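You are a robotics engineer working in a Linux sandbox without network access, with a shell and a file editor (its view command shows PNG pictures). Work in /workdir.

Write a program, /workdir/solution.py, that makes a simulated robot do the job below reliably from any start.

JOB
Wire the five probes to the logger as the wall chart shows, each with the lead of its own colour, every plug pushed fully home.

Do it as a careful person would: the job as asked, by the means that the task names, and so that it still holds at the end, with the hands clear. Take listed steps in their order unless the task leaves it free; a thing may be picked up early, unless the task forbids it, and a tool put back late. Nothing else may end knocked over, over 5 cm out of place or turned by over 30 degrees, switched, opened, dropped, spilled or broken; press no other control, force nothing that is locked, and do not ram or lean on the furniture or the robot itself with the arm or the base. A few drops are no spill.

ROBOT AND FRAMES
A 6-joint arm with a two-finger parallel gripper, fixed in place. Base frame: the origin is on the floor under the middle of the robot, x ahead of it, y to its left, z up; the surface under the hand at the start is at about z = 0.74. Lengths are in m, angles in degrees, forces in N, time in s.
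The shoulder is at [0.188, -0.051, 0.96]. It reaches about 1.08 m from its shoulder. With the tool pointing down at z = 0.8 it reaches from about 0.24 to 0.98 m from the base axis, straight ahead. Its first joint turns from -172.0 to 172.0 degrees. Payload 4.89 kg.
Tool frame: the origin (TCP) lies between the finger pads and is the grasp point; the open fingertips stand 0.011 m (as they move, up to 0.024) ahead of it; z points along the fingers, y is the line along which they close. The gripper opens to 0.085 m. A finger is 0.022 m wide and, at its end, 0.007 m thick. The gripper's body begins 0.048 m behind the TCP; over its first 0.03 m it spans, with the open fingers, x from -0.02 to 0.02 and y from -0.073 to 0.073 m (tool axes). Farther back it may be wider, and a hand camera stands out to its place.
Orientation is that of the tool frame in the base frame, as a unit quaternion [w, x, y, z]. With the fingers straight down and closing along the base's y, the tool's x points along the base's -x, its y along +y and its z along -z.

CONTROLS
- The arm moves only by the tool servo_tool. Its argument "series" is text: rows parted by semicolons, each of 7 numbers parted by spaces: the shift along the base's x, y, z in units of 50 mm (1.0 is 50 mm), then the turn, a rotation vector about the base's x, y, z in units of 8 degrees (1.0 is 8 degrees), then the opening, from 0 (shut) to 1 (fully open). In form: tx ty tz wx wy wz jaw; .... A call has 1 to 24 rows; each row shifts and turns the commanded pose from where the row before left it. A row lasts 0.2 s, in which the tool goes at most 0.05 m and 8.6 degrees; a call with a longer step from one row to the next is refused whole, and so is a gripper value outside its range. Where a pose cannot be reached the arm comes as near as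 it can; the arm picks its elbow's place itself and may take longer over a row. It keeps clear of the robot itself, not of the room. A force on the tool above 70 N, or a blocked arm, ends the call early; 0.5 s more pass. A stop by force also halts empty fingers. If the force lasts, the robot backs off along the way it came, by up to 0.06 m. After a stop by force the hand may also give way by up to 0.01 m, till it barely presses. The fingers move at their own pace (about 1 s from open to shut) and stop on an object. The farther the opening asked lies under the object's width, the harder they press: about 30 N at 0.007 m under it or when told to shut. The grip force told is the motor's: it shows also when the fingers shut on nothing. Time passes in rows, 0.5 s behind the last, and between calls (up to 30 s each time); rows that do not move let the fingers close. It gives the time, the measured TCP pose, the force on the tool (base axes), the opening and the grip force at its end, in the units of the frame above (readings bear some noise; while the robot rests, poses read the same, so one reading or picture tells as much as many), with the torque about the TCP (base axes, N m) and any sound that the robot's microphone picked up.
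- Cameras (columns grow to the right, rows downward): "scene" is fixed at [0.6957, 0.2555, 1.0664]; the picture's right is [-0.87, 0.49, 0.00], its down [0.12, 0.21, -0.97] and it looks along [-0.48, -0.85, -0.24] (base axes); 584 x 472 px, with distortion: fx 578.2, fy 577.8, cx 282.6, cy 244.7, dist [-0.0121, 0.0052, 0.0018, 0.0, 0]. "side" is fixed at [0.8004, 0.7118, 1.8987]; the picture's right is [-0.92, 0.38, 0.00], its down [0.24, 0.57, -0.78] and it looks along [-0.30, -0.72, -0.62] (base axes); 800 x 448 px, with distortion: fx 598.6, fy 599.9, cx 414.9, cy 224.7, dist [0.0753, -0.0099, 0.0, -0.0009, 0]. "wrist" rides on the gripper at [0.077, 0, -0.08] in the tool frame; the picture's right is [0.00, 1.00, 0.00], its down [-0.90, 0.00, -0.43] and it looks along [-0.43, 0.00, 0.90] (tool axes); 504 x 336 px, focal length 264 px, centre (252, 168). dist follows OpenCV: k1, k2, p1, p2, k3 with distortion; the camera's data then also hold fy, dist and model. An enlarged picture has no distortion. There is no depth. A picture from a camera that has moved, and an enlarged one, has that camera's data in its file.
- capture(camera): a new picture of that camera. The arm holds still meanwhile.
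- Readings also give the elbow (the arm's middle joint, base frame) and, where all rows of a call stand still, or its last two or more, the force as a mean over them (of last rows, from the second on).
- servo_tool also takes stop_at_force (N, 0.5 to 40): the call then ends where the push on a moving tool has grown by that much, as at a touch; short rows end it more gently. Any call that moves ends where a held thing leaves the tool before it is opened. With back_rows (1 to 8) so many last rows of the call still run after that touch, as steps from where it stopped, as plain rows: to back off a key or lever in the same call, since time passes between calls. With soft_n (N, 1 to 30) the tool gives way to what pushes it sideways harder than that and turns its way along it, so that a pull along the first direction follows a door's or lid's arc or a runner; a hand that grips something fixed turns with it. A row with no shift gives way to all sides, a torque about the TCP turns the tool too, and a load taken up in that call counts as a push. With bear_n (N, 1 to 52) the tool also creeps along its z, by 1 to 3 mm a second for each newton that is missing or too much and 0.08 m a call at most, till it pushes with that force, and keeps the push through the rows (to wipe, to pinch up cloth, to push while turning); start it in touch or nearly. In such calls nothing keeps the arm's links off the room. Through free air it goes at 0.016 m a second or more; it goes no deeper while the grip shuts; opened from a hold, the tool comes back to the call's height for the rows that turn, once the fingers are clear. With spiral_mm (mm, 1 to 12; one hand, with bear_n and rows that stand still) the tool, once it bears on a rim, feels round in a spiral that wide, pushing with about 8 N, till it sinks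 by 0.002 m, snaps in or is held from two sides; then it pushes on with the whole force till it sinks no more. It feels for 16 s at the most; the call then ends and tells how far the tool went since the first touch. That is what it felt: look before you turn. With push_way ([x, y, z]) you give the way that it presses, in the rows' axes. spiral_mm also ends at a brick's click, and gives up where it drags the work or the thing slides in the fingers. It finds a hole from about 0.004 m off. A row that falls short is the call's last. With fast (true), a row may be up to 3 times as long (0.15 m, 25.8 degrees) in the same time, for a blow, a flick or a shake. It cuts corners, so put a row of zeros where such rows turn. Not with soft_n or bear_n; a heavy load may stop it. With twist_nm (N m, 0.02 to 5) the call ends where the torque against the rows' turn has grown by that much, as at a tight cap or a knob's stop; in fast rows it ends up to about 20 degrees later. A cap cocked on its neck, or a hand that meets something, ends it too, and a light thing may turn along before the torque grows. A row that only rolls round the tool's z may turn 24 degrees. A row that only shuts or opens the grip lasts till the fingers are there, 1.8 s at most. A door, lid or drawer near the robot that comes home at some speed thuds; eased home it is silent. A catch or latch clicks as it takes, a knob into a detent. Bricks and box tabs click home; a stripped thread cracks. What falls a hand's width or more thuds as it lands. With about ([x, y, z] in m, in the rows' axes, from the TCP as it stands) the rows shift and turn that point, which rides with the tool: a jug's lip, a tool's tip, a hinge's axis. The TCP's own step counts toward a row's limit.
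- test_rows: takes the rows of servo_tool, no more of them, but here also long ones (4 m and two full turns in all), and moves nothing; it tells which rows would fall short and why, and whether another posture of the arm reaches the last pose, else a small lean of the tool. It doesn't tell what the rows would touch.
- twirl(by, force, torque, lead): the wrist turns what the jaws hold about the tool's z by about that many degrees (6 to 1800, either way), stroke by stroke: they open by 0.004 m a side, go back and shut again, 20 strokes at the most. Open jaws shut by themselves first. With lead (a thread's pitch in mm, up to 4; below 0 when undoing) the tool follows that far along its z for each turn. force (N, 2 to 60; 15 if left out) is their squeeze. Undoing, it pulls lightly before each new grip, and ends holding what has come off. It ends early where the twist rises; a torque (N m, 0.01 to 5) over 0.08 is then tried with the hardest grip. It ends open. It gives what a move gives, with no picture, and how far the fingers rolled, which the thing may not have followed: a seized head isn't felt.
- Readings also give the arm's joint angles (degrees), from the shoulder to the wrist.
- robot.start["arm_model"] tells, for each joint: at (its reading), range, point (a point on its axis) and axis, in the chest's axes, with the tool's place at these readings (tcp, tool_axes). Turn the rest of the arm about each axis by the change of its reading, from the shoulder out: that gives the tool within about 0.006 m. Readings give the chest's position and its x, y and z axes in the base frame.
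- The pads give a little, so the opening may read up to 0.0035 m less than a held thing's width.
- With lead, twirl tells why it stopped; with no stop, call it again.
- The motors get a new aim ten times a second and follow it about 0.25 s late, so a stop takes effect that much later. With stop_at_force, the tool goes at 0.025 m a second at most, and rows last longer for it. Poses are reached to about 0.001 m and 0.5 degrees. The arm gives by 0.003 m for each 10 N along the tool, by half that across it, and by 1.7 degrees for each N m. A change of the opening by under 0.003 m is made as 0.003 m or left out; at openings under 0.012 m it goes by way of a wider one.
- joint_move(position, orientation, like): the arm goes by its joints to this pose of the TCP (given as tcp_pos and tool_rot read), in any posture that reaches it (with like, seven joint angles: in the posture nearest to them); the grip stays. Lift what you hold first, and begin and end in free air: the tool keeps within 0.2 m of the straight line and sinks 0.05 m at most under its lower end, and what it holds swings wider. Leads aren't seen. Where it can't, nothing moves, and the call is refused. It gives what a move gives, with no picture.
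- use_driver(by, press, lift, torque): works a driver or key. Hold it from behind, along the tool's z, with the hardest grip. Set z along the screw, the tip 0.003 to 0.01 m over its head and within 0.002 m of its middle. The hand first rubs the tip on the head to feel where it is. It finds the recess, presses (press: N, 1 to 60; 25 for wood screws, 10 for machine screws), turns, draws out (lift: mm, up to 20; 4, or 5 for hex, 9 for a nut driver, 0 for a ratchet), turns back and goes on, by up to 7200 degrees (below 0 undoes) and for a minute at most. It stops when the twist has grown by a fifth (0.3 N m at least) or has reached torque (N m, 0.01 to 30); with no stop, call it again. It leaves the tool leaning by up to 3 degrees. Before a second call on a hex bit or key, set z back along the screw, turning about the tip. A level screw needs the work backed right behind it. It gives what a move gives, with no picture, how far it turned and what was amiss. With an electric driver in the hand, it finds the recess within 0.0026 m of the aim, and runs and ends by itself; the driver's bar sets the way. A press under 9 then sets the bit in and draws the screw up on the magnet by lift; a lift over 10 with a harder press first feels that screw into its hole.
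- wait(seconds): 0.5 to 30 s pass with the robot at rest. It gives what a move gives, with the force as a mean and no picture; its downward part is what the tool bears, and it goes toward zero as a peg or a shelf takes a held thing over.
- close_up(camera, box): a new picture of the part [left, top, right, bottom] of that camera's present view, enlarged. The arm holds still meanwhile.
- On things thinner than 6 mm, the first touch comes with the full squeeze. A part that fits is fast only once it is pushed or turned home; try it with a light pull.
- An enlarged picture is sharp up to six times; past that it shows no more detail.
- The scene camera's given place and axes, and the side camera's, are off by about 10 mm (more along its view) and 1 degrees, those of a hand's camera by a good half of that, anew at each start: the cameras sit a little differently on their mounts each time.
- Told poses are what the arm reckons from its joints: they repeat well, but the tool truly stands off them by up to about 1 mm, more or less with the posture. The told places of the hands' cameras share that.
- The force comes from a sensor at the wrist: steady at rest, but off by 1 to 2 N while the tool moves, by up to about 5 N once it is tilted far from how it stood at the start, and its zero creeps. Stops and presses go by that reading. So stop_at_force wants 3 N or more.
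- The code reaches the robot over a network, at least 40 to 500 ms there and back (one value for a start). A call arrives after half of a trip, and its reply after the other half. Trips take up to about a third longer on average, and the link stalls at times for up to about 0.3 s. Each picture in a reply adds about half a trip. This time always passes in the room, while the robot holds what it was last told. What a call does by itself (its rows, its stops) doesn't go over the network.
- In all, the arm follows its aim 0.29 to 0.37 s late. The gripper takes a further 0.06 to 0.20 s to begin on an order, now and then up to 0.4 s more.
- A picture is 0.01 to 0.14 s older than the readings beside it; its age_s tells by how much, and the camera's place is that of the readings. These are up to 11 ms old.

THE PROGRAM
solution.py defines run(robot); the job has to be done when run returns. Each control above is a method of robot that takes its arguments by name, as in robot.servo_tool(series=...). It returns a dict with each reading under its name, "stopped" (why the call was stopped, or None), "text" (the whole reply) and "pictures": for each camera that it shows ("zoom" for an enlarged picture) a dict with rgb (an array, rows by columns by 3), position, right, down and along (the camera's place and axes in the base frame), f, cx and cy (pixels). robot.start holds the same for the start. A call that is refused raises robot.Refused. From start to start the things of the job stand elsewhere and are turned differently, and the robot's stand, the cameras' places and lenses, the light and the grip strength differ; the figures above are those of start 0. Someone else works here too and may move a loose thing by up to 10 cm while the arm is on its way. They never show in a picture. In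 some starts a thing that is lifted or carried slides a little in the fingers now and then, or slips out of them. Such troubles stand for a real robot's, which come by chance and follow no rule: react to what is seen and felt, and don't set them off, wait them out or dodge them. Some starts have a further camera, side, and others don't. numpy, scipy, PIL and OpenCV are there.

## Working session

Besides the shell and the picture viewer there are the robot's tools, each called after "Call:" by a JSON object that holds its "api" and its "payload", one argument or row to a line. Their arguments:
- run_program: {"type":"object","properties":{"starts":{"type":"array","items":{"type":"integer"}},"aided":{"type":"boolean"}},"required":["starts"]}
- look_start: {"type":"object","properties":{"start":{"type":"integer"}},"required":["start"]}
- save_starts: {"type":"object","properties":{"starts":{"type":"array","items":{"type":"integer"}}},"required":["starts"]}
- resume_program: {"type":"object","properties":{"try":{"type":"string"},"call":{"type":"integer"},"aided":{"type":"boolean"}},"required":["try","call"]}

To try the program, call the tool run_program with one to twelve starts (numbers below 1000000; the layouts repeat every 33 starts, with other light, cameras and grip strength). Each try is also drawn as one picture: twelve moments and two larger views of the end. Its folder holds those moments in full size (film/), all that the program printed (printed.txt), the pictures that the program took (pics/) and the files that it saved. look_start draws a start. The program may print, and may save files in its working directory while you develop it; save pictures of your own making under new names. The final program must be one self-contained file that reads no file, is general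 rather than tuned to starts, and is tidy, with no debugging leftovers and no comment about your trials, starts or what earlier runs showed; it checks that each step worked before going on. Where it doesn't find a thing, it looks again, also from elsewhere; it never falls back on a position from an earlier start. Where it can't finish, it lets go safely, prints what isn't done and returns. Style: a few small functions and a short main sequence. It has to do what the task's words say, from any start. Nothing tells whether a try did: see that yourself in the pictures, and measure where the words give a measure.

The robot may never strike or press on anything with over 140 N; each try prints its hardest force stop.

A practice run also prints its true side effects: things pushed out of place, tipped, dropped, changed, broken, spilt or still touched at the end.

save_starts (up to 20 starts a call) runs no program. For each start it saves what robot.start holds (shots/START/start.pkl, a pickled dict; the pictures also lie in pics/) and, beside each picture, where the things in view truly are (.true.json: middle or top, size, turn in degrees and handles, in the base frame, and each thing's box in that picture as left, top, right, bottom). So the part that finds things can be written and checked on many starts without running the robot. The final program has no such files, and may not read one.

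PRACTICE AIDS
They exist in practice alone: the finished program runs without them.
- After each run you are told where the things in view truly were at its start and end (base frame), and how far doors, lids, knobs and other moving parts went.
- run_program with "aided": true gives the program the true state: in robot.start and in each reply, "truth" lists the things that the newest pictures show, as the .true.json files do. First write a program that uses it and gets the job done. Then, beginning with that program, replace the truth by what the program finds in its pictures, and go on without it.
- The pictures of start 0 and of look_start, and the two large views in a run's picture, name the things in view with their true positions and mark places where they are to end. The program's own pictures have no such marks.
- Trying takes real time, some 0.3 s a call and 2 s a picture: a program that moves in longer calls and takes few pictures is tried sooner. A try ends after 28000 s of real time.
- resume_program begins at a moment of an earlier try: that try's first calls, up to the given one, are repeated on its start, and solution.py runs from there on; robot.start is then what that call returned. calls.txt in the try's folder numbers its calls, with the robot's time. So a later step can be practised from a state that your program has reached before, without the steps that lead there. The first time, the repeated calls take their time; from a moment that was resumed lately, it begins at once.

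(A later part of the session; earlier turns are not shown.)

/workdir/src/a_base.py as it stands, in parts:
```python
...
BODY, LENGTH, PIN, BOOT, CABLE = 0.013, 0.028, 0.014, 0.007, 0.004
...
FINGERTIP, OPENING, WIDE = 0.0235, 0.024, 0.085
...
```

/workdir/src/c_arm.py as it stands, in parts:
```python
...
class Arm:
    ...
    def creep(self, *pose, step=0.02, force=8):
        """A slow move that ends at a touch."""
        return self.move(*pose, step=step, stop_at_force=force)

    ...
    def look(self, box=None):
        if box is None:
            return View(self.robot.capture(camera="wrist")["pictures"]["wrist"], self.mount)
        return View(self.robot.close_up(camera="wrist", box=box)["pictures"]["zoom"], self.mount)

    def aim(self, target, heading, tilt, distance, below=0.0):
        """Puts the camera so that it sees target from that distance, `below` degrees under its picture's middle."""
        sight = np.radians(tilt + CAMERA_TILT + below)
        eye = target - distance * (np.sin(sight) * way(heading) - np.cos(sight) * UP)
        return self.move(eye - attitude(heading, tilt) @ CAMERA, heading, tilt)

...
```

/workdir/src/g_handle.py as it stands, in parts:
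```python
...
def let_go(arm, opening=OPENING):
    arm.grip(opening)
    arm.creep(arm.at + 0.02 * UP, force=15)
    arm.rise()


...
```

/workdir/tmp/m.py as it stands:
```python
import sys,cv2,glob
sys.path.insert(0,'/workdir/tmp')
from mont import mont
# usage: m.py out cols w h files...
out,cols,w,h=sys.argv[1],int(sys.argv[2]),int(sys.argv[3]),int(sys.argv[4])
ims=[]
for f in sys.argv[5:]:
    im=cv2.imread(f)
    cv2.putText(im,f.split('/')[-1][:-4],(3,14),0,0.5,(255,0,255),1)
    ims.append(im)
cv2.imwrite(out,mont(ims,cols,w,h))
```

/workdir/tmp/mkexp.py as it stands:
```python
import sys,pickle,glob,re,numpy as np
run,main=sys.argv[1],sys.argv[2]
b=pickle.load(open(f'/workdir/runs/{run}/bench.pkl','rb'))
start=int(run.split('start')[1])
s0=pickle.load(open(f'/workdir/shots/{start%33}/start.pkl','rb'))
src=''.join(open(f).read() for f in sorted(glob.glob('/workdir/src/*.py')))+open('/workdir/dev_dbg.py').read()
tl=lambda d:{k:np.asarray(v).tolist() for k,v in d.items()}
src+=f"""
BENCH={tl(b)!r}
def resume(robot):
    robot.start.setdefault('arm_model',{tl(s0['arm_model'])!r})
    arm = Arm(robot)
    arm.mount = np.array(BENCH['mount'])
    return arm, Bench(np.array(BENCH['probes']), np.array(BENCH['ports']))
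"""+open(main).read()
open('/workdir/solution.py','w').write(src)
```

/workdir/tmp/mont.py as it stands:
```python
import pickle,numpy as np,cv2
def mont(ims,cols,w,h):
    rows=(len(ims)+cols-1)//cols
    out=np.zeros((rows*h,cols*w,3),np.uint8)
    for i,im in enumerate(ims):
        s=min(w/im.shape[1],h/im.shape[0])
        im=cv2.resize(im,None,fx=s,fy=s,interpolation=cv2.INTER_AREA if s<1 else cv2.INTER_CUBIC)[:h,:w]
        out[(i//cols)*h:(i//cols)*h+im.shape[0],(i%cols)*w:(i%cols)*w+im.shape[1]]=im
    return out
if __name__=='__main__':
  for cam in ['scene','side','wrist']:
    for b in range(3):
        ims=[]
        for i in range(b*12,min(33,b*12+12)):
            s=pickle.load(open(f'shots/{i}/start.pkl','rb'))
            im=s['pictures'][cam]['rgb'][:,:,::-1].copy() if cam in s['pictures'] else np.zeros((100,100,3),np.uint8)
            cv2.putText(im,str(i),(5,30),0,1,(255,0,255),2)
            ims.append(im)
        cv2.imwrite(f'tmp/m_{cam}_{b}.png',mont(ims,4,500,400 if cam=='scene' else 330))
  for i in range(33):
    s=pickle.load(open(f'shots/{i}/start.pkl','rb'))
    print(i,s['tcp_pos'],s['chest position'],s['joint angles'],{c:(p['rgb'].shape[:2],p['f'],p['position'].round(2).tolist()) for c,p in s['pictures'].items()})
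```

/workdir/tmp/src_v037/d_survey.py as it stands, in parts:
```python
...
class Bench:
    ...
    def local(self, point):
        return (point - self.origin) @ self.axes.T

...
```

```bash
cd /workdir; grep -v -E "^[0-9]+ [0-9.]+ s \w+$" runs/043_start57/calls.txt runs/043_start79/calls.txt | head; grep -n "passed\|limit\|blocked" runs/043_start57/dbg.txt runs/043_start79/dbg.txt | cut -c1-300; grep -n "spiral" runs/043_start57/dbg.txt runs/043_start79/dbg.txt | cut -c1-200; ls runs/043_start57
```

```text
runs/043_start57/dbg.txt:6:  spiral 2 [ 0.0226 10.3438 -0.9962]  it sank and bears again, or is held from t None
runs/043_start57/dbg.txt:13:  spiral 2 [-0.1302 10.731  -0.6102]  it sank and bears again, or is held from t None
runs/043_start57/dbg.txt:21:  spiral 2 [ 0.393   4.132  -2.0116]  it sank and bears again, or is held from t None
runs/043_start57/dbg.txt:22:  spiral 9 [-0.0182  1.9605  0.0901]  it sank and bears again, or is held from t None
runs/043_start57/dbg.txt:30:  spiral 2 [ 0.1817 11.2311  0.2064]  it sank and bears again, or is held from t None
runs/043_start57/dbg.txt:37:  spiral 2 [-0.116   9.4368  1.4648]  it sank and bears again, or is held from t None
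runs/043_start57/dbg.txt:47:  spiral 2 [ 0.2614 10.5182 -0.2838]  it sank and bears again, or is held from t None
runs/043_start57/dbg.txt:59:  spiral 2 [ 0.3905  9.8773 -1.5048]  it sank and bears again, or is held from t None
runs/043_start57/dbg.txt:68:  spiral 2 [ 0.1632 11.365   0.2198]  it sank and bears again, or is held from t None
runs/043_start57/dbg.txt:78:  spiral 2 [ 0.307   9.7458 -0.0745]  it sank and bears again, or is held from t None
runs/043_start57/dbg.txt:87:  spiral 2 [0.0389 8.6491 0.7116]  it sank and bears again, or is held from t None
runs/043_start57/dbg.txt:97:  spiral 2 [ 0.2484  9.1405 -0.5152]  it sank and bears again, or is held from t None
runs/043_start57/dbg.txt:106:  spiral 2 [-0.0137  9.7079 -0.1567]  it sank and bears again, or is held from t None
runs/043_start57/dbg.txt:123:  spiral 2 [ 0.1381 12.2977  2.14  ]  it sank and bears again, or is held from t None
runs/043_start57/dbg.txt:134:  spiral 2 [0.117  9.1923 0.8126]  it sank and bears again, or is held from t None
runs/043_start57/dbg.txt:160:  spiral 2 [0.3779 9.6268 0.3445]  it sank and bears again, or is held from t None
runs/043_start57/dbg.txt:183:  spiral 2 [ 0.2031 11.202   0.0361]  it sank and bears again, or is held from t None
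runs/043_start79/dbg.txt:6:  spiral 2 [-0.0615 11.7313  0.0056]  it sank and bears again, or is held from t None
runs/043_start79/dbg.txt:13:  spiral 2 [ 0.0134 11.3222  0.6318]  it sank and bears again, or is held from t None
runs/043_start79/dbg.txt:31:  spiral 2 [-0.1683 11.574   0.4253]  it sank and bears again, or is held from t None
runs/043_start79/dbg.txt:38:  spiral 2 [-0.1612  8.1541  0.8573]  it sank and bears again, or is held from t None
runs/043_start79/dbg.txt:60:  spiral 2 [-0.033   8.9917  0.0446]  it sank and bears again, or is held from t None
runs/043_start79/dbg.txt:78:  spiral 2 [-0.2007  9.4933 -0.8727]  it sank and bears again, or is held from t None
runs/043_start79/dbg.txt:85:  spiral 2 [-0.2444 10.0454  0.7989]  it sank and bears again, or is held from t None
runs/043_start79/dbg.txt:93:  spiral 2 [-0.2089 10.1041  1.2318]  it sank and bears again, or is held from t None
runs/043_start79/dbg.txt:100:  spiral 2 [-0.1274 13.4335  0.5298]  it sank and bears again, or is held from t None
runs/043_start79/dbg.txt:108:  spiral 2 [-0.1622 10.7285 -0.2544]  it sank and bears again, or is held from t None
runs/043_start79/dbg.txt:115:  spiral 2 [-0.292   6.856   3.2326]  it sank and bears again, or is held from t None
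runs/043_start79/dbg.txt:116:  spiral 9 [-0.0773 10.8005  0.4711]  it sank and bears again, or is held from t None
bench.pkl
calls.txt
dbg.txt
film
film.png
pics
printed.txt
solution.py
```

View /workdir/runs/043_start57/film.png

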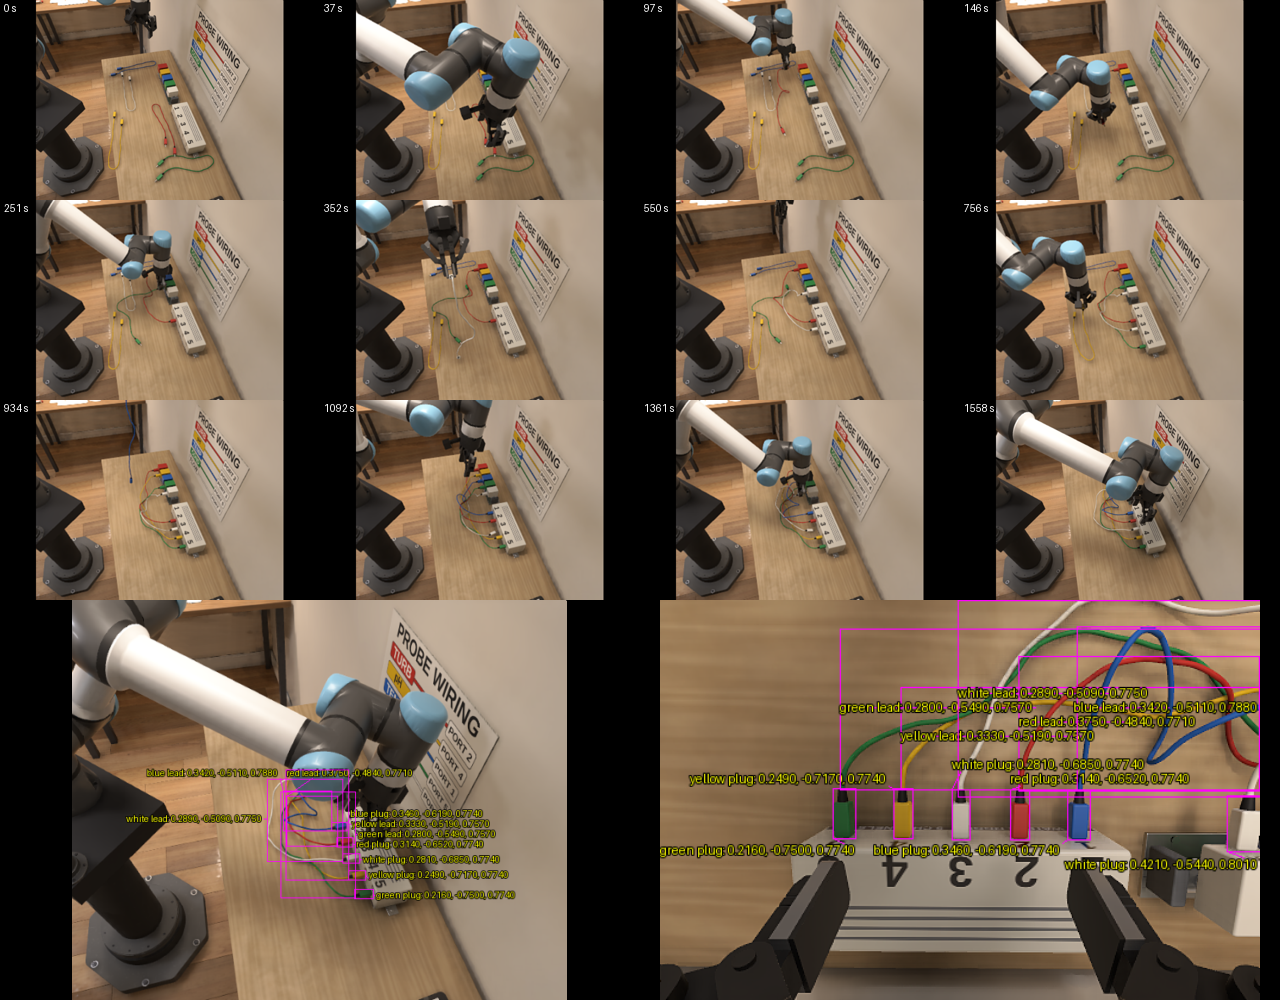

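```bash
cd /workdir; awk '$2>1462 && $2<1490' runs/043_start57/calls.txt; echo; awk '$2>598 && $2<615' runs/043_start79/calls.txt; ls runs/043_start57/pics | tail -24 | tr '\n' ' '; cat > solution.py <<'E'
def run(robot):
    print(robot.start['text'])
    robot.close_up(camera='wrist', box=[168, 168, 336, 280])
    robot.capture(camera='wrist')
E
```

```text
686 1465.0 s servo_tool
687 1465.2 s capture
688 1465.7 s test_rows
689 1465.8 s test_rows
690 1466.9 s servo_tool
691 1471.3 s servo_tool
692 1472.8 s servo_tool
693 1473.8 s servo_tool
694 1474.8 s servo_tool
695 1476.6 s servo_tool
696 1478.0 s servo_tool
697 1479.6 s servo_tool
698 1480.9 s servo_tool
699 1485.5 s servo_tool
700 1485.7 s capture
701 1488.2 s servo_tool
702 1488.4 s capture

312 598.1 s servo_tool
313 598.3 s capture
314 598.8 s test_rows
315 598.9 s test_rows
316 599.9 s servo_tool
317 604.3 s servo_tool
318 606.0 s servo_tool
319 607.5 s servo_tool
320 609.5 s servo_tool
321 612.3 s servo_tool
717_wrist.json 717_wrist.png 721_wrist.json 721_wrist.png 739_wrist.json 739_wrist.png 741_wrist.json 741_wrist.png 743_wrist.json 743_wrist.png 747_wrist.json 747_wrist.png 760_wrist.json 760_wrist.png 762_wrist.json 762_wrist.png 764_wrist.json 764_wrist.png 768_wrist.json 768_wrist.png 789_zoom.json 789_zoom.png 791_zoom.json 791_zoom.png 
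```

Call:
{"api": "resume_program", "payload": {
  "try": "043_start57",
  "call": 695
}}

```text
start 57: the program ran to its end; ended at 1477 s after 2 calls; force stops 1, the hardest at 258 N; side effects: red lead is still touched; blue lead is still touched; white lead is still touched; picture: runs/044_start57/film.png
truly, at the start (base frame, m): red lead middle [0.302, -0.601, 0.743]; red plug middle [0.189, -0.725, 0.746], turned -141.0 degrees; red plug middle [0.208, -0.668, 0.746], turned -155.0 degrees; yellow lead middle [0.08, -0.478, 0.742]; yellow plug middle [0.21, -0.373, 0.746], turned -30.0 degrees; yellow plug middle [0.193, -0.431, 0.746], turned -45.0 degrees; blue lead middle [0.575, -0.273, 0.744]; blue plug middle [0.432, -0.186, 0.746], turned -41.0 degrees; blue plug middle [0.493, -0.185, 0.746], turned 138.0 degrees; green lead middle [0.178, -0.805, 0.743]; green plug middle [0.056, -0.723, 0.746], turned -170.0 degrees; green plug middle [0.11, -0.697, 0.746], turned 136.0 degrees; white lead middle [0.355, -0.354, 0.743]; white plug middle [0.466, -0.229, 0.746], turned -163.0 degrees; white plug middle [0.459, -0.289, 0.746], turned 30.0 degrees
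truly, at the end (base frame, m): red lead middle [0.372, -0.485, 0.77]; red plug middle [0.314, -0.652, 0.774], turned -151.0 degrees; red plug middle [0.551, -0.414, 0.801], turned -130.0 degrees; yellow lead middle [0.33, -0.518, 0.757]; yellow plug middle [0.249, -0.717, 0.774], turned 14.0 degrees; yellow plug middle [0.519, -0.447, 0.801], turned -134.0 degrees; blue lead middle [0.332, -0.522, 0.787]; blue plug middle [0.346, -0.619, 0.774], turned -167.0 degrees; blue plug middle [0.486, -0.479, 0.801], turned -134.0 degrees; green lead middle [0.278, -0.548, 0.757]; green plug middle [0.454, -0.512, 0.801], turned -131.0 degrees; green plug middle [0.216, -0.75, 0.774], turned 23.0 degrees; white lead middle [0.272, -0.48, 0.82]; white plug middle [0.247, -0.491, 0.749], turned -72.0 degrees; white plug middle [0.421, -0.544, 0.801], turned 46.0 degrees
time_s: 1476.6
tcp_pos: [0.2683, -0.5013, 0.7743]
tool_rot: [0.003, 0.719, -0.695, -0.001]
wrist_force: [-1.6, 1.8, 0.9]
mean force: [0.55, 0.27, 13.43]
moment: [-0.17, -0.13, -0.02]
grip_width: 0.0
gripper_force: 30.4
joint angles: [-81.6, 27.9, 0.0, 116.6, 144.7, 90.3, -173.6]
elbow: [0.0962, -0.196, 1.3349]
joints allow a turn about the tool's z of: [350.0, 0.0]
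chest position: [-0.0003, 0.0002, 0.96]
chest axes: [[1.0, 0.0, 0.0002], [0.0, 1.0, -0.0002], [-0.0002, 0.0002, 1.0]]
stops so far: 1, the hardest at 258 N
stopped in row 1: the force on the tool passed its limit at 258 N (the readings are from after the stop); the commanded pose is now the measured one
```

Call:
{"api": "resume_program", "payload": {
  "try": "043_start79",
  "call": 319
}}

```text
start 79: the program ran to its end; ended at 608 s after 2 calls; force stops 1, the hardest at 70 N; side effects: yellow lead b is still touched; green lead is still touched; picture: runs/045_start79/film.png
truly, at the start (base frame, m): red lead middle [0.174, -0.614, 0.746]; red plug middle [0.055, -0.731, 0.747], turned 41.0 degrees; red plug middle [0.064, -0.669, 0.747], turned 35.0 degrees; yellow lead middle [0.167, -0.61, 0.744]; yellow plug middle [0.202, -0.445, 0.746], turned 49.0 degrees; yellow plug middle [0.227, -0.506, 0.747], turned -106.0 degrees; blue lead middle [0.53, -0.407, 0.743]; blue plug middle [0.383, -0.325, 0.746], turned 141.0 degrees; blue plug middle [0.443, -0.331, 0.746], turned 110.0 degrees; green lead middle [0.108, -0.674, 0.744]; green plug middle [-0.06, -0.671, 0.746], turned -142.0 degrees; green plug middle [-0.006, -0.637, 0.746], turned -81.0 degrees; white lead middle [0.284, -0.536, 0.743]; white plug middle [0.353, -0.389, 0.746], turned 174.0 degrees; white plug middle [0.367, -0.439, 0.746], turned 47.0 degrees
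truly, at the end (base frame, m): red lead middle [0.308, -0.538, 0.774]; red plug middle [0.481, -0.485, 0.801], turned 45.0 degrees; red plug middle [0.243, -0.722, 0.774], turned 37.0 degrees; yellow lead middle [0.242, -0.482, 0.76]; yellow plug middle [0.448, -0.518, 0.801], turned -125.0 degrees; yellow plug middle [0.146, -0.541, 0.747], turned 113.0 degrees; blue lead middle [0.53, -0.407, 0.743]; blue plug middle [0.383, -0.325, 0.746], turned 141.0 degrees; blue plug middle [0.443, -0.331, 0.746], turned 110.0 degrees; green lead middle [0.103, -0.574, 0.747]; green plug middle [0.02, -0.693, 0.746], turned -172.0 degrees; green plug middle [0.002, -0.669, 0.746], turned -9.0 degrees; white lead middle [0.19, -0.594, 0.761]; white plug middle [0.351, -0.615, 0.801], turned 42.0 degrees; white plug middle [0.211, -0.755, 0.774], turned -149.0 degrees
time_s: 607.5
tcp_pos: [0.1414, -0.5416, 0.7746]
tool_rot: [0.001, -0.203, 0.979, -0.002]
wrist_force: [0.2, 2.1, 6.2]
mean force: [0.17, 1.25, 5.91]
moment: [0.08, -0.03, -0.01]
grip_width: 0.0137
gripper_force: 25.2
joint angles: [-95.7, 28.3, 0.0, 116.0, 144.5, 89.8, -119.1]
elbow: [0.047, -0.201, 1.334]
joints allow a turn about the tool's z of: [290.0, -50.0]
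chest position: [-0.0, 0.0001, 0.96]
chest axes: [[1.0, 0.0, 0.0], [0.0, 1.0, -0.0002], [0.0, 0.0002, 1.0]]
stops so far: 1, the hardest at 70 N
stopped in row 1: the force on the tool passed its limit at 70 N (the readings are from after the stop); the commanded pose is now the measured one
```

```bash
cd /workdir; ls runs/044_start57/pics runs/045_start79/pics | tail -20; python3 tmp/m.py tmp/a.png 3 630 420 runs/043_start57/pics/747_wrist.png $(ls runs/044_start57/pics/*.png | grep -v "000_" | tail -2) $(ls runs/043_start79/pics/*wrist.png | awk -F/ '{split($4,a,"_"); if (a[1]+0<355) print}' | tail -1) $(ls runs/045_start79/pics/*.png | grep -v "000_" | tail -2)
```

```text
runs/044_start57/pics:
757_zoom.json
757_zoom.png
758_wrist.json
758_wrist.png

runs/045_start79/pics:
364_zoom.json
364_zoom.png
365_wrist.json
365_wrist.png
```

View /workdir/tmp/a.png

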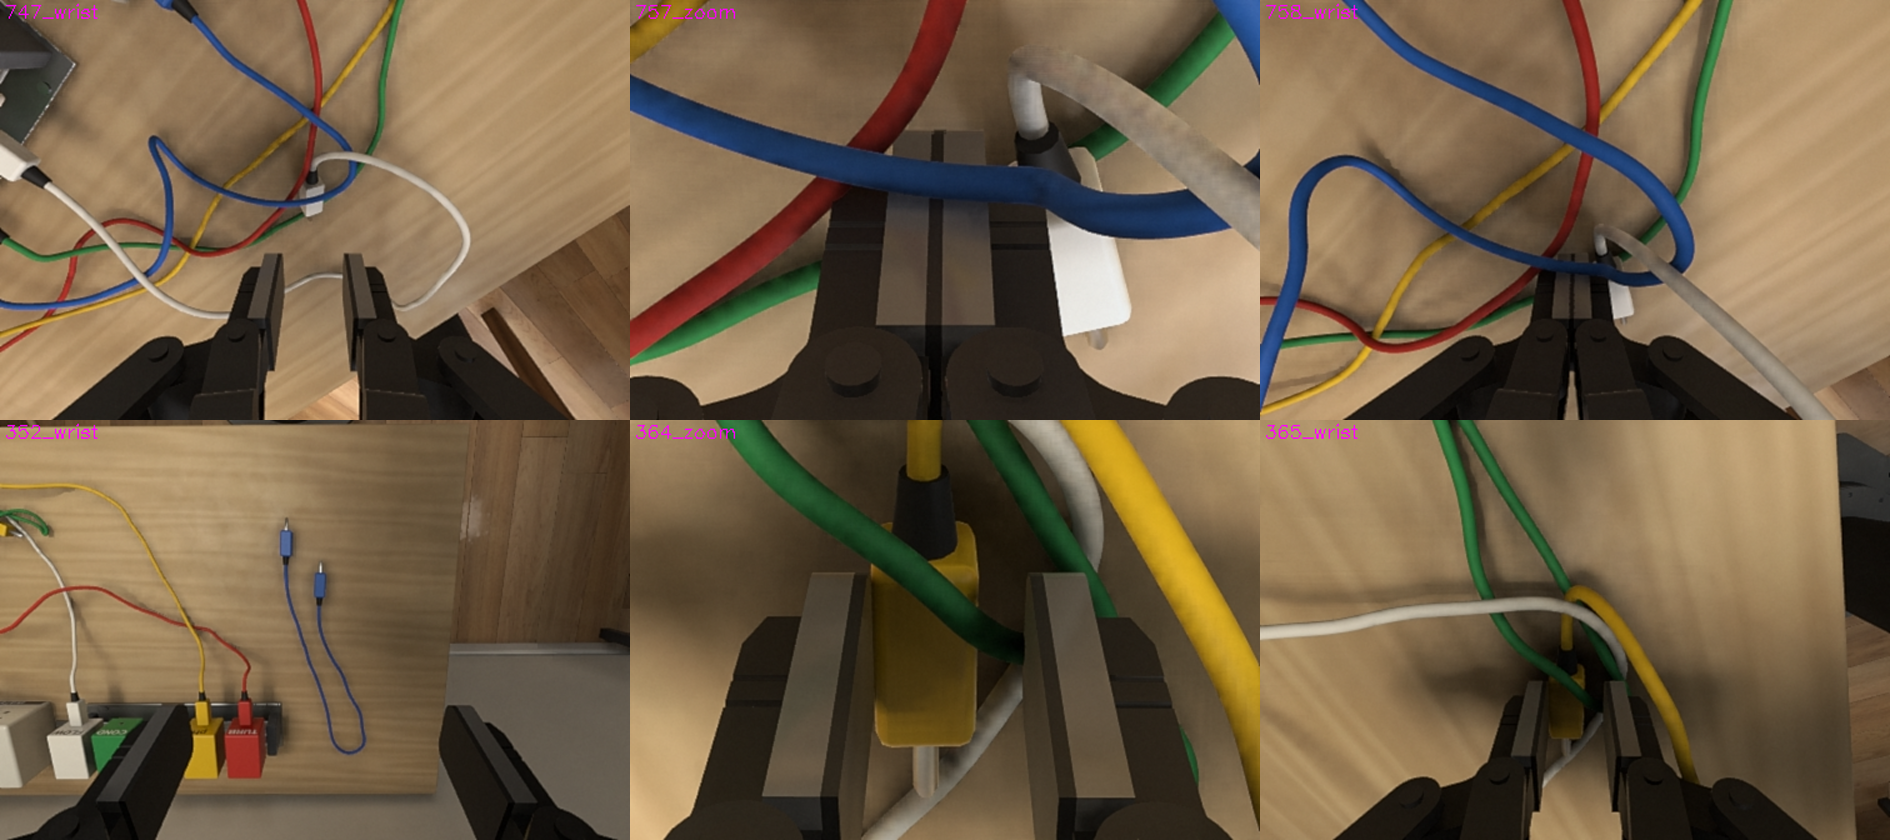

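```bash
cd /workdir; cat > solution.py <<'E'
def brief(tag, r):
    print(tag, r['time_s'], r['tcp_pos'], r['wrist_force'], r.get('mean force'), r['moment'], r['grip_width'], r['gripper_force'], r['stopped'])
def run(robot):
    brief('start', robot.start)
    robot.close_up(camera='wrist', box=[168, 168, 336, 280])
    for w in (0.021, 0.018, 0.015, 0.0115):
        r = robot.servo_tool(series=f"0 0 0 0 0 0 {w/0.085:.4f}")
        brief(w, r)
        robot.close_up(camera='wrist', box=[168, 168, 336, 280])
E
```

```text
(no output)
```

Call:
{"api": "resume_program", "payload": {
  "try": "043_start57",
  "call": 694
}}

```text
start 57: the program ran to its end; ended at 1482 s after 9 calls; force stops 1, the hardest at 181 N; side effects: white lead a is still touched; blue lead is still touched; white lead is still touched; picture: runs/046_start57/film.png
truly, at the start (base frame, m): red lead middle [0.302, -0.601, 0.743]; red plug middle [0.189, -0.725, 0.746], turned -141.0 degrees; red plug middle [0.208, -0.668, 0.746], turned -155.0 degrees; yellow lead middle [0.08, -0.478, 0.742]; yellow plug middle [0.21, -0.373, 0.746], turned -30.0 degrees; yellow plug middle [0.193, -0.431, 0.746], turned -45.0 degrees; blue lead middle [0.575, -0.273, 0.744]; blue plug middle [0.432, -0.186, 0.746], turned -41.0 degrees; blue plug middle [0.493, -0.185, 0.746], turned 138.0 degrees; green lead middle [0.178, -0.805, 0.743]; green plug middle [0.056, -0.723, 0.746], turned -170.0 degrees; green plug middle [0.11, -0.697, 0.746], turned 136.0 degrees; white lead middle [0.355, -0.354, 0.743]; white plug middle [0.466, -0.229, 0.746], turned -163.0 degrees; white plug middle [0.459, -0.289, 0.746], turned 30.0 degrees
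truly, at the end (base frame, m): red lead middle [0.373, -0.484, 0.765]; red plug middle [0.314, -0.652, 0.774], turned -153.0 degrees; red plug middle [0.551, -0.414, 0.801], turned -130.0 degrees; yellow lead middle [0.331, -0.517, 0.757]; yellow plug middle [0.249, -0.717, 0.774], turned 13.0 degrees; yellow plug middle [0.519, -0.447, 0.801], turned -135.0 degrees; blue lead middle [0.34, -0.516, 0.778]; blue plug middle [0.346, -0.619, 0.774], turned -176.0 degrees; blue plug middle [0.486, -0.479, 0.801], turned -133.0 degrees; green lead middle [0.28, -0.547, 0.757]; green plug middle [0.454, -0.512, 0.801], turned -131.0 degrees; green plug middle [0.216, -0.749, 0.774], turned 17.0 degrees; white lead middle [0.273, -0.485, 0.795]; white plug middle [0.244, -0.497, 0.751], turned -176.0 degrees; white plug middle [0.421, -0.544, 0.801], turned 45.0 degrees
start 1474.8 [0.2711, -0.4989, 0.7689] [0.3, -0.7, 11.8] None [-0.2, -0.24, -0.04] 0.024 0.7 None
0.021 1476.7 [0.2717, -0.4991, 0.7689] [1.0, -0.8, 12.6] [0.89, -1.06, 12.53] [-0.19, -0.39, -0.03] 0.0215 2.9 None
0.018 1478.6 [0.2728, -0.4991, 0.769] [2.2, -0.7, 12.9] [2.84, -0.91, 12.69] [-0.22, -0.37, -0.01] 0.0192 3.1 None
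0.015 1480.1 [0.2728, -0.4988, 0.7695] [6.2, -1.2, 13.9] [5.51, -0.88, 13.68] [-0.12, -0.48, -0.01] 0.0168 6.8 None
0.0115 1481.4 [0.2724, -0.5016, 0.7741] [-1.2, 1.1, 2.1] [5.49, 0.16, 17.62] [-0.11, -0.14, -0.03] 0.0132 5.1 stopped in row 1: the force on the tool passed its limit at 181 N (the readings are from after the stop); the commanded pose is now the measured one
```

Call:
{"api": "resume_program", "payload": {
  "try": "043_start79",
  "call": 318
}}

```text
start 79: the program ran to its end; ended at 614 s after 9 calls; force stops 0; side effects: yellow lead b is still touched; yellow lead is still touched; green lead is still touched; picture: runs/047_start79/film.png
truly, at the start (base frame, m): red lead middle [0.174, -0.614, 0.746]; red plug middle [0.055, -0.731, 0.747], turned 41.0 degrees; red plug middle [0.064, -0.669, 0.747], turned 35.0 degrees; yellow lead middle [0.167, -0.61, 0.744]; yellow plug middle [0.202, -0.445, 0.746], turned 49.0 degrees; yellow plug middle [0.227, -0.506, 0.747], turned -106.0 degrees; blue lead middle [0.53, -0.407, 0.743]; blue plug middle [0.383, -0.325, 0.746], turned 141.0 degrees; blue plug middle [0.443, -0.331, 0.746], turned 110.0 degrees; green lead middle [0.108, -0.674, 0.744]; green plug middle [-0.06, -0.671, 0.746], turned -142.0 degrees; green plug middle [-0.006, -0.637, 0.746], turned -81.0 degrees; white lead middle [0.284, -0.536, 0.743]; white plug middle [0.353, -0.389, 0.746], turned 174.0 degrees; white plug middle [0.367, -0.439, 0.746], turned 47.0 degrees
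truly, at the end (base frame, m): red lead middle [0.308, -0.538, 0.774]; red plug middle [0.481, -0.485, 0.801], turned 45.0 degrees; red plug middle [0.243, -0.722, 0.774], turned 37.0 degrees; yellow lead middle [0.242, -0.481, 0.76]; yellow plug middle [0.448, -0.518, 0.801], turned -128.0 degrees; yellow plug middle [0.146, -0.541, 0.747], turned 112.0 degrees; blue lead middle [0.53, -0.407, 0.743]; blue plug middle [0.383, -0.325, 0.746], turned 141.0 degrees; blue plug middle [0.443, -0.331, 0.746], turned 110.0 degrees; green lead middle [0.102, -0.575, 0.747]; green plug middle [0.02, -0.694, 0.746], turned -180.0 degrees; green plug middle [0.002, -0.669, 0.747], turned 35.0 degrees; white lead middle [0.191, -0.594, 0.762]; white plug middle [0.351, -0.615, 0.801], turned 42.0 degrees; white plug middle [0.211, -0.755, 0.774], turned -146.0 degrees
start 606.0 [0.1412, -0.5414, 0.7722] [-0.1, 0.0, 3.5] None [0.03, -0.05, 0.0] 0.0239 0.9 stopped in row 3: the force on the tool changed by as much as was asked; the commanded pose now lies on the row's line, as far along as the tool got
0.021 608.0 [0.1412, -0.5411, 0.772] [0.0, 0.2, 3.4] [-0.02, 0.23, 3.46] [0.08, -0.03, 0.0] 0.0217 1.7 None
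0.018 609.9 [0.141, -0.541, 0.7719] [-0.3, 0.3, 3.4] [-0.3, 0.38, 3.56] [0.13, -0.03, 0.02] 0.0184 1.9 None
0.015 611.8 [0.1409, -0.5414, 0.7719] [0.0, 1.2, 4.0] [0.06, 0.84, 3.72] [0.07, -0.07, 0.01] 0.0163 3.0 None
0.0115 613.2 [0.1408, -0.5414, 0.772] [0.4, 2.3, 3.4] [0.17, 1.11, 2.29] [0.08, 0.03, 0.02] 0.0148 9.2 None
```

```bash
cd /workdir; python3 tmp/m.py tmp/a.png 5 384 256 runs/046_start57/pics/*.png runs/047_start79/pics/*.png
```

```text
(no output)
```

View /workdir/tmp/a.png

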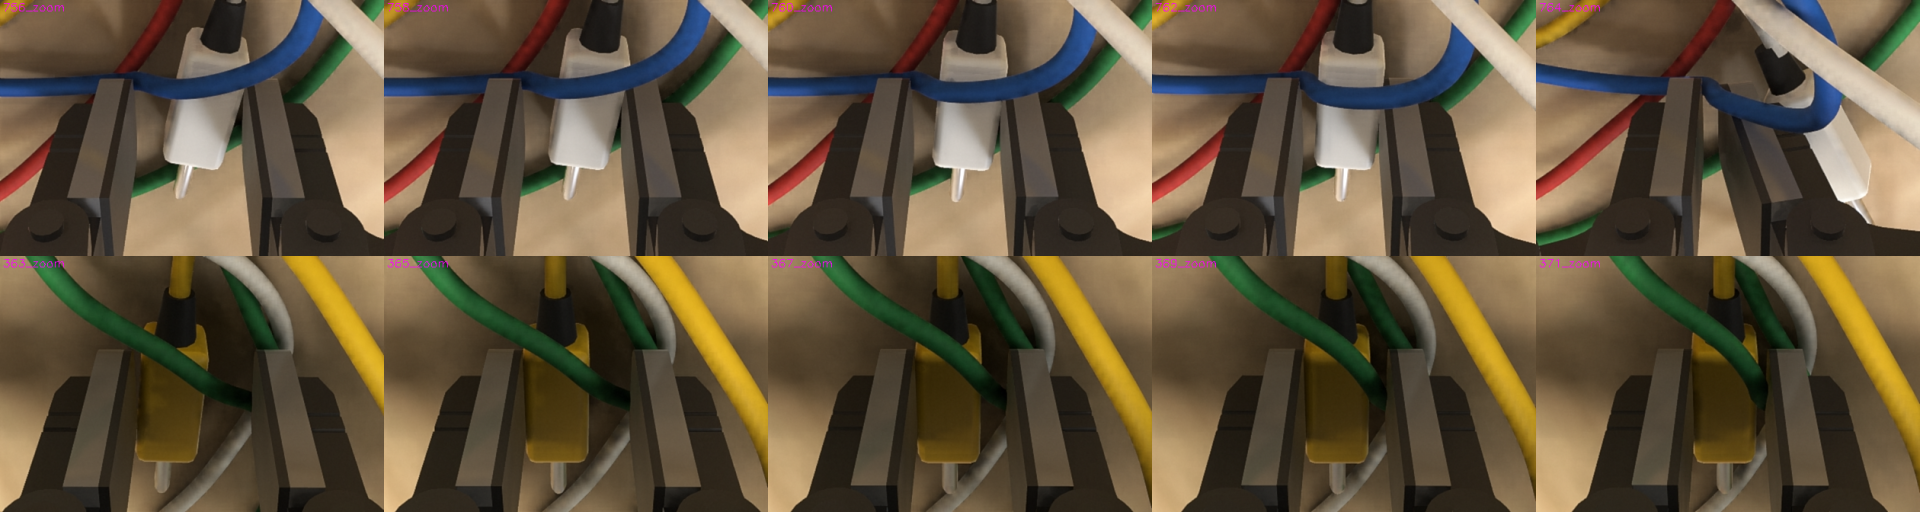

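```bash
cd /workdir; awk '$2>400 && $2<450' runs/043_start57/calls.txt; cat > tmp/main_x.py <<'E'
def brief(tag, arm, bench):
    r = arm.reply
    print(tag, r['time_s'], bench.local(arm.at)*1000, bench.axes@arm.force, r['moment'], r['grip_width'], round(arm.tilt,1), r.get('heard'), r['stopped'])
def run(robot):
    arm, bench = resume(robot)
    arm.opening = 0
    brief('start', arm, bench)
    print(robot.start['text'])
    robot.close_up(camera='wrist', box=[168, 168, 336, 280])
    arm.creep(arm.at + 0.026 * bench.ahead, step=0.0015, force=40)
    brief('push', arm, bench)
    robot.close_up(camera='wrist', box=[168, 168, 336, 280])
    let_go(arm)
    arm.opening = WIDE
    arm.aim(bench.ports[2] - LENGTH * bench.ahead, bench.heading, -15, 0.24)
    arm.look([210, 140, 294, 196])
    arm.aim(bench.ports[2] - LENGTH * bench.ahead, bench.heading+60, 30, 0.24)
    arm.look([210, 140, 294, 196])
E
sed -i 's/{start%33}/{start%33}/' tmp/mkexp.py; python3 tmp/mkexp.py 043_start57 tmp/main_x.py
```

```text
183 400.1 s servo_tool
184 401.5 s servo_tool
185 402.9 s servo_tool
186 404.9 s servo_tool
187 407.8 s servo_tool
188 414.9 s servo_tool
189 418.6 s servo_tool
190 419.6 s servo_tool
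191 420.6 s servo_tool
192 421.6 s servo_tool
193 425.8 s servo_tool
194 428.9 s servo_tool
195 430.3 s servo_tool
196 431.9 s servo_tool
197 433.1 s servo_tool
198 434.8 s servo_tool
199 438.1 s servo_tool
200 439.5 s servo_tool
201 440.5 s servo_tool
202 441.7 s servo_tool
203 443.1 s servo_tool
204 444.3 s servo_tool
205 445.9 s servo_tool
206 447.1 s servo_tool
```

Call:
{"api": "resume_program", "payload": {
  "try": "043_start57",
  "call": 193
}}

```text
start 57: the program ran to its end; ended at 439 s after 10 calls; force stops 0; side effects: none; picture: runs/048_start57/film.png
truly, at the start (base frame, m): red lead middle [0.302, -0.601, 0.743]; red plug middle [0.189, -0.725, 0.746], turned -141.0 degrees; red plug middle [0.208, -0.668, 0.746], turned -155.0 degrees; yellow lead middle [0.08, -0.478, 0.742]; yellow plug middle [0.21, -0.373, 0.746], turned -30.0 degrees; yellow plug middle [0.193, -0.431, 0.746], turned -45.0 degrees; blue lead middle [0.575, -0.273, 0.744]; blue plug middle [0.432, -0.186, 0.746], turned -41.0 degrees; blue plug middle [0.493, -0.185, 0.746], turned 138.0 degrees; green lead middle [0.178, -0.805, 0.743]; green plug middle [0.056, -0.723, 0.746], turned -170.0 degrees; green plug middle [0.11, -0.697, 0.746], turned 136.0 degrees; white lead middle [0.355, -0.354, 0.743]; white plug middle [0.466, -0.229, 0.746], turned -163.0 degrees; white plug middle [0.459, -0.289, 0.746], turned 30.0 degrees
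truly, at the end (base frame, m): red lead middle [0.377, -0.478, 0.768]; red plug middle [0.314, -0.652, 0.774], turned -157.0 degrees; red plug middle [0.552, -0.414, 0.801], turned -136.0 degrees; yellow lead middle [0.08, -0.478, 0.742]; yellow plug middle [0.21, -0.373, 0.746], turned 23.0 degrees; yellow plug middle [0.193, -0.431, 0.746], turned -45.0 degrees; blue lead middle [0.576, -0.272, 0.744]; blue plug middle [0.432, -0.186, 0.746], turned 163.0 degrees; blue plug middle [0.493, -0.185, 0.746], turned 138.0 degrees; green lead middle [0.277, -0.411, 0.743]; green plug middle [0.453, -0.413, 0.749], turned 140.0 degrees; green plug middle [0.15, -0.556, 0.746], turned 26.0 degrees; white lead middle [0.304, -0.542, 0.762]; white plug middle [0.277, -0.68, 0.774], turned -57.0 degrees; white plug middle [0.421, -0.544, 0.801], turned 76.0 degrees; clipboard middle [-0.071, -0.948, 0.749], turned -131.0 degrees
start 425.8 [289.3452 -23.8922  56.1   ] [ 0.7711 -2.3357  0.2   ] [-0.1, -0.18, -0.01] 0.0127 0.7 None stopped in row 3: it sank and bears again, or is held from two sides; the commanded pose is now the measured one
time_s: 425.8
tcp_pos: [0.2742, -0.6767, 0.7961]
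tool_rot: [0.004, 0.387, 0.922, -0.007]
wrist_force: [-2.2, 1.1, 0.2]
mean force: [-4.59, 3.79, 1.7]
moment: [-0.1, -0.18, -0.01]
grip_width: 0.0127
gripper_force: 37.7
joint angles: [-83.3, 41.8, 0.0, 86.0, 128.8, 90.0, -37.8]
elbow: [0.1002, -0.281, 1.2769]
joints allow a turn about the tool's z of: [210.0, -130.0]
the tool went since the first touch: [0.0048, -0.0047, 0.0018]
chest position: [-0.0001, -0.0, 0.96]
chest axes: [[1.0, 0.0, 0.0], [0.0, 1.0, 0.0], [0.0, 0.0, 1.0]]
stopped in row 3: it sank and bears again, or is held from two sides; the commanded pose is now the measured one
push 429.3 [289.7797 -20.3579  55.3   ] [ 0.9223  1.058  -0.6   ] [-0.21, -0.15, -0.01] 0.0127 -1.0 None stopped in row 12: the force on the tool changed by as much as was asked; the commanded pose now lies on the row's line, as far along as the tool got
```

```bash
cd /workdir; python3 tmp/m.py tmp/a.png 3 504 336 runs/048_start57/pics/*.png $(ls runs/043_start57/pics/*wrist.png | awk -F/ '{split($4,a,"_"); if (a[1]+0<215) print}' | tail -1)
```

```text
(no output)
```

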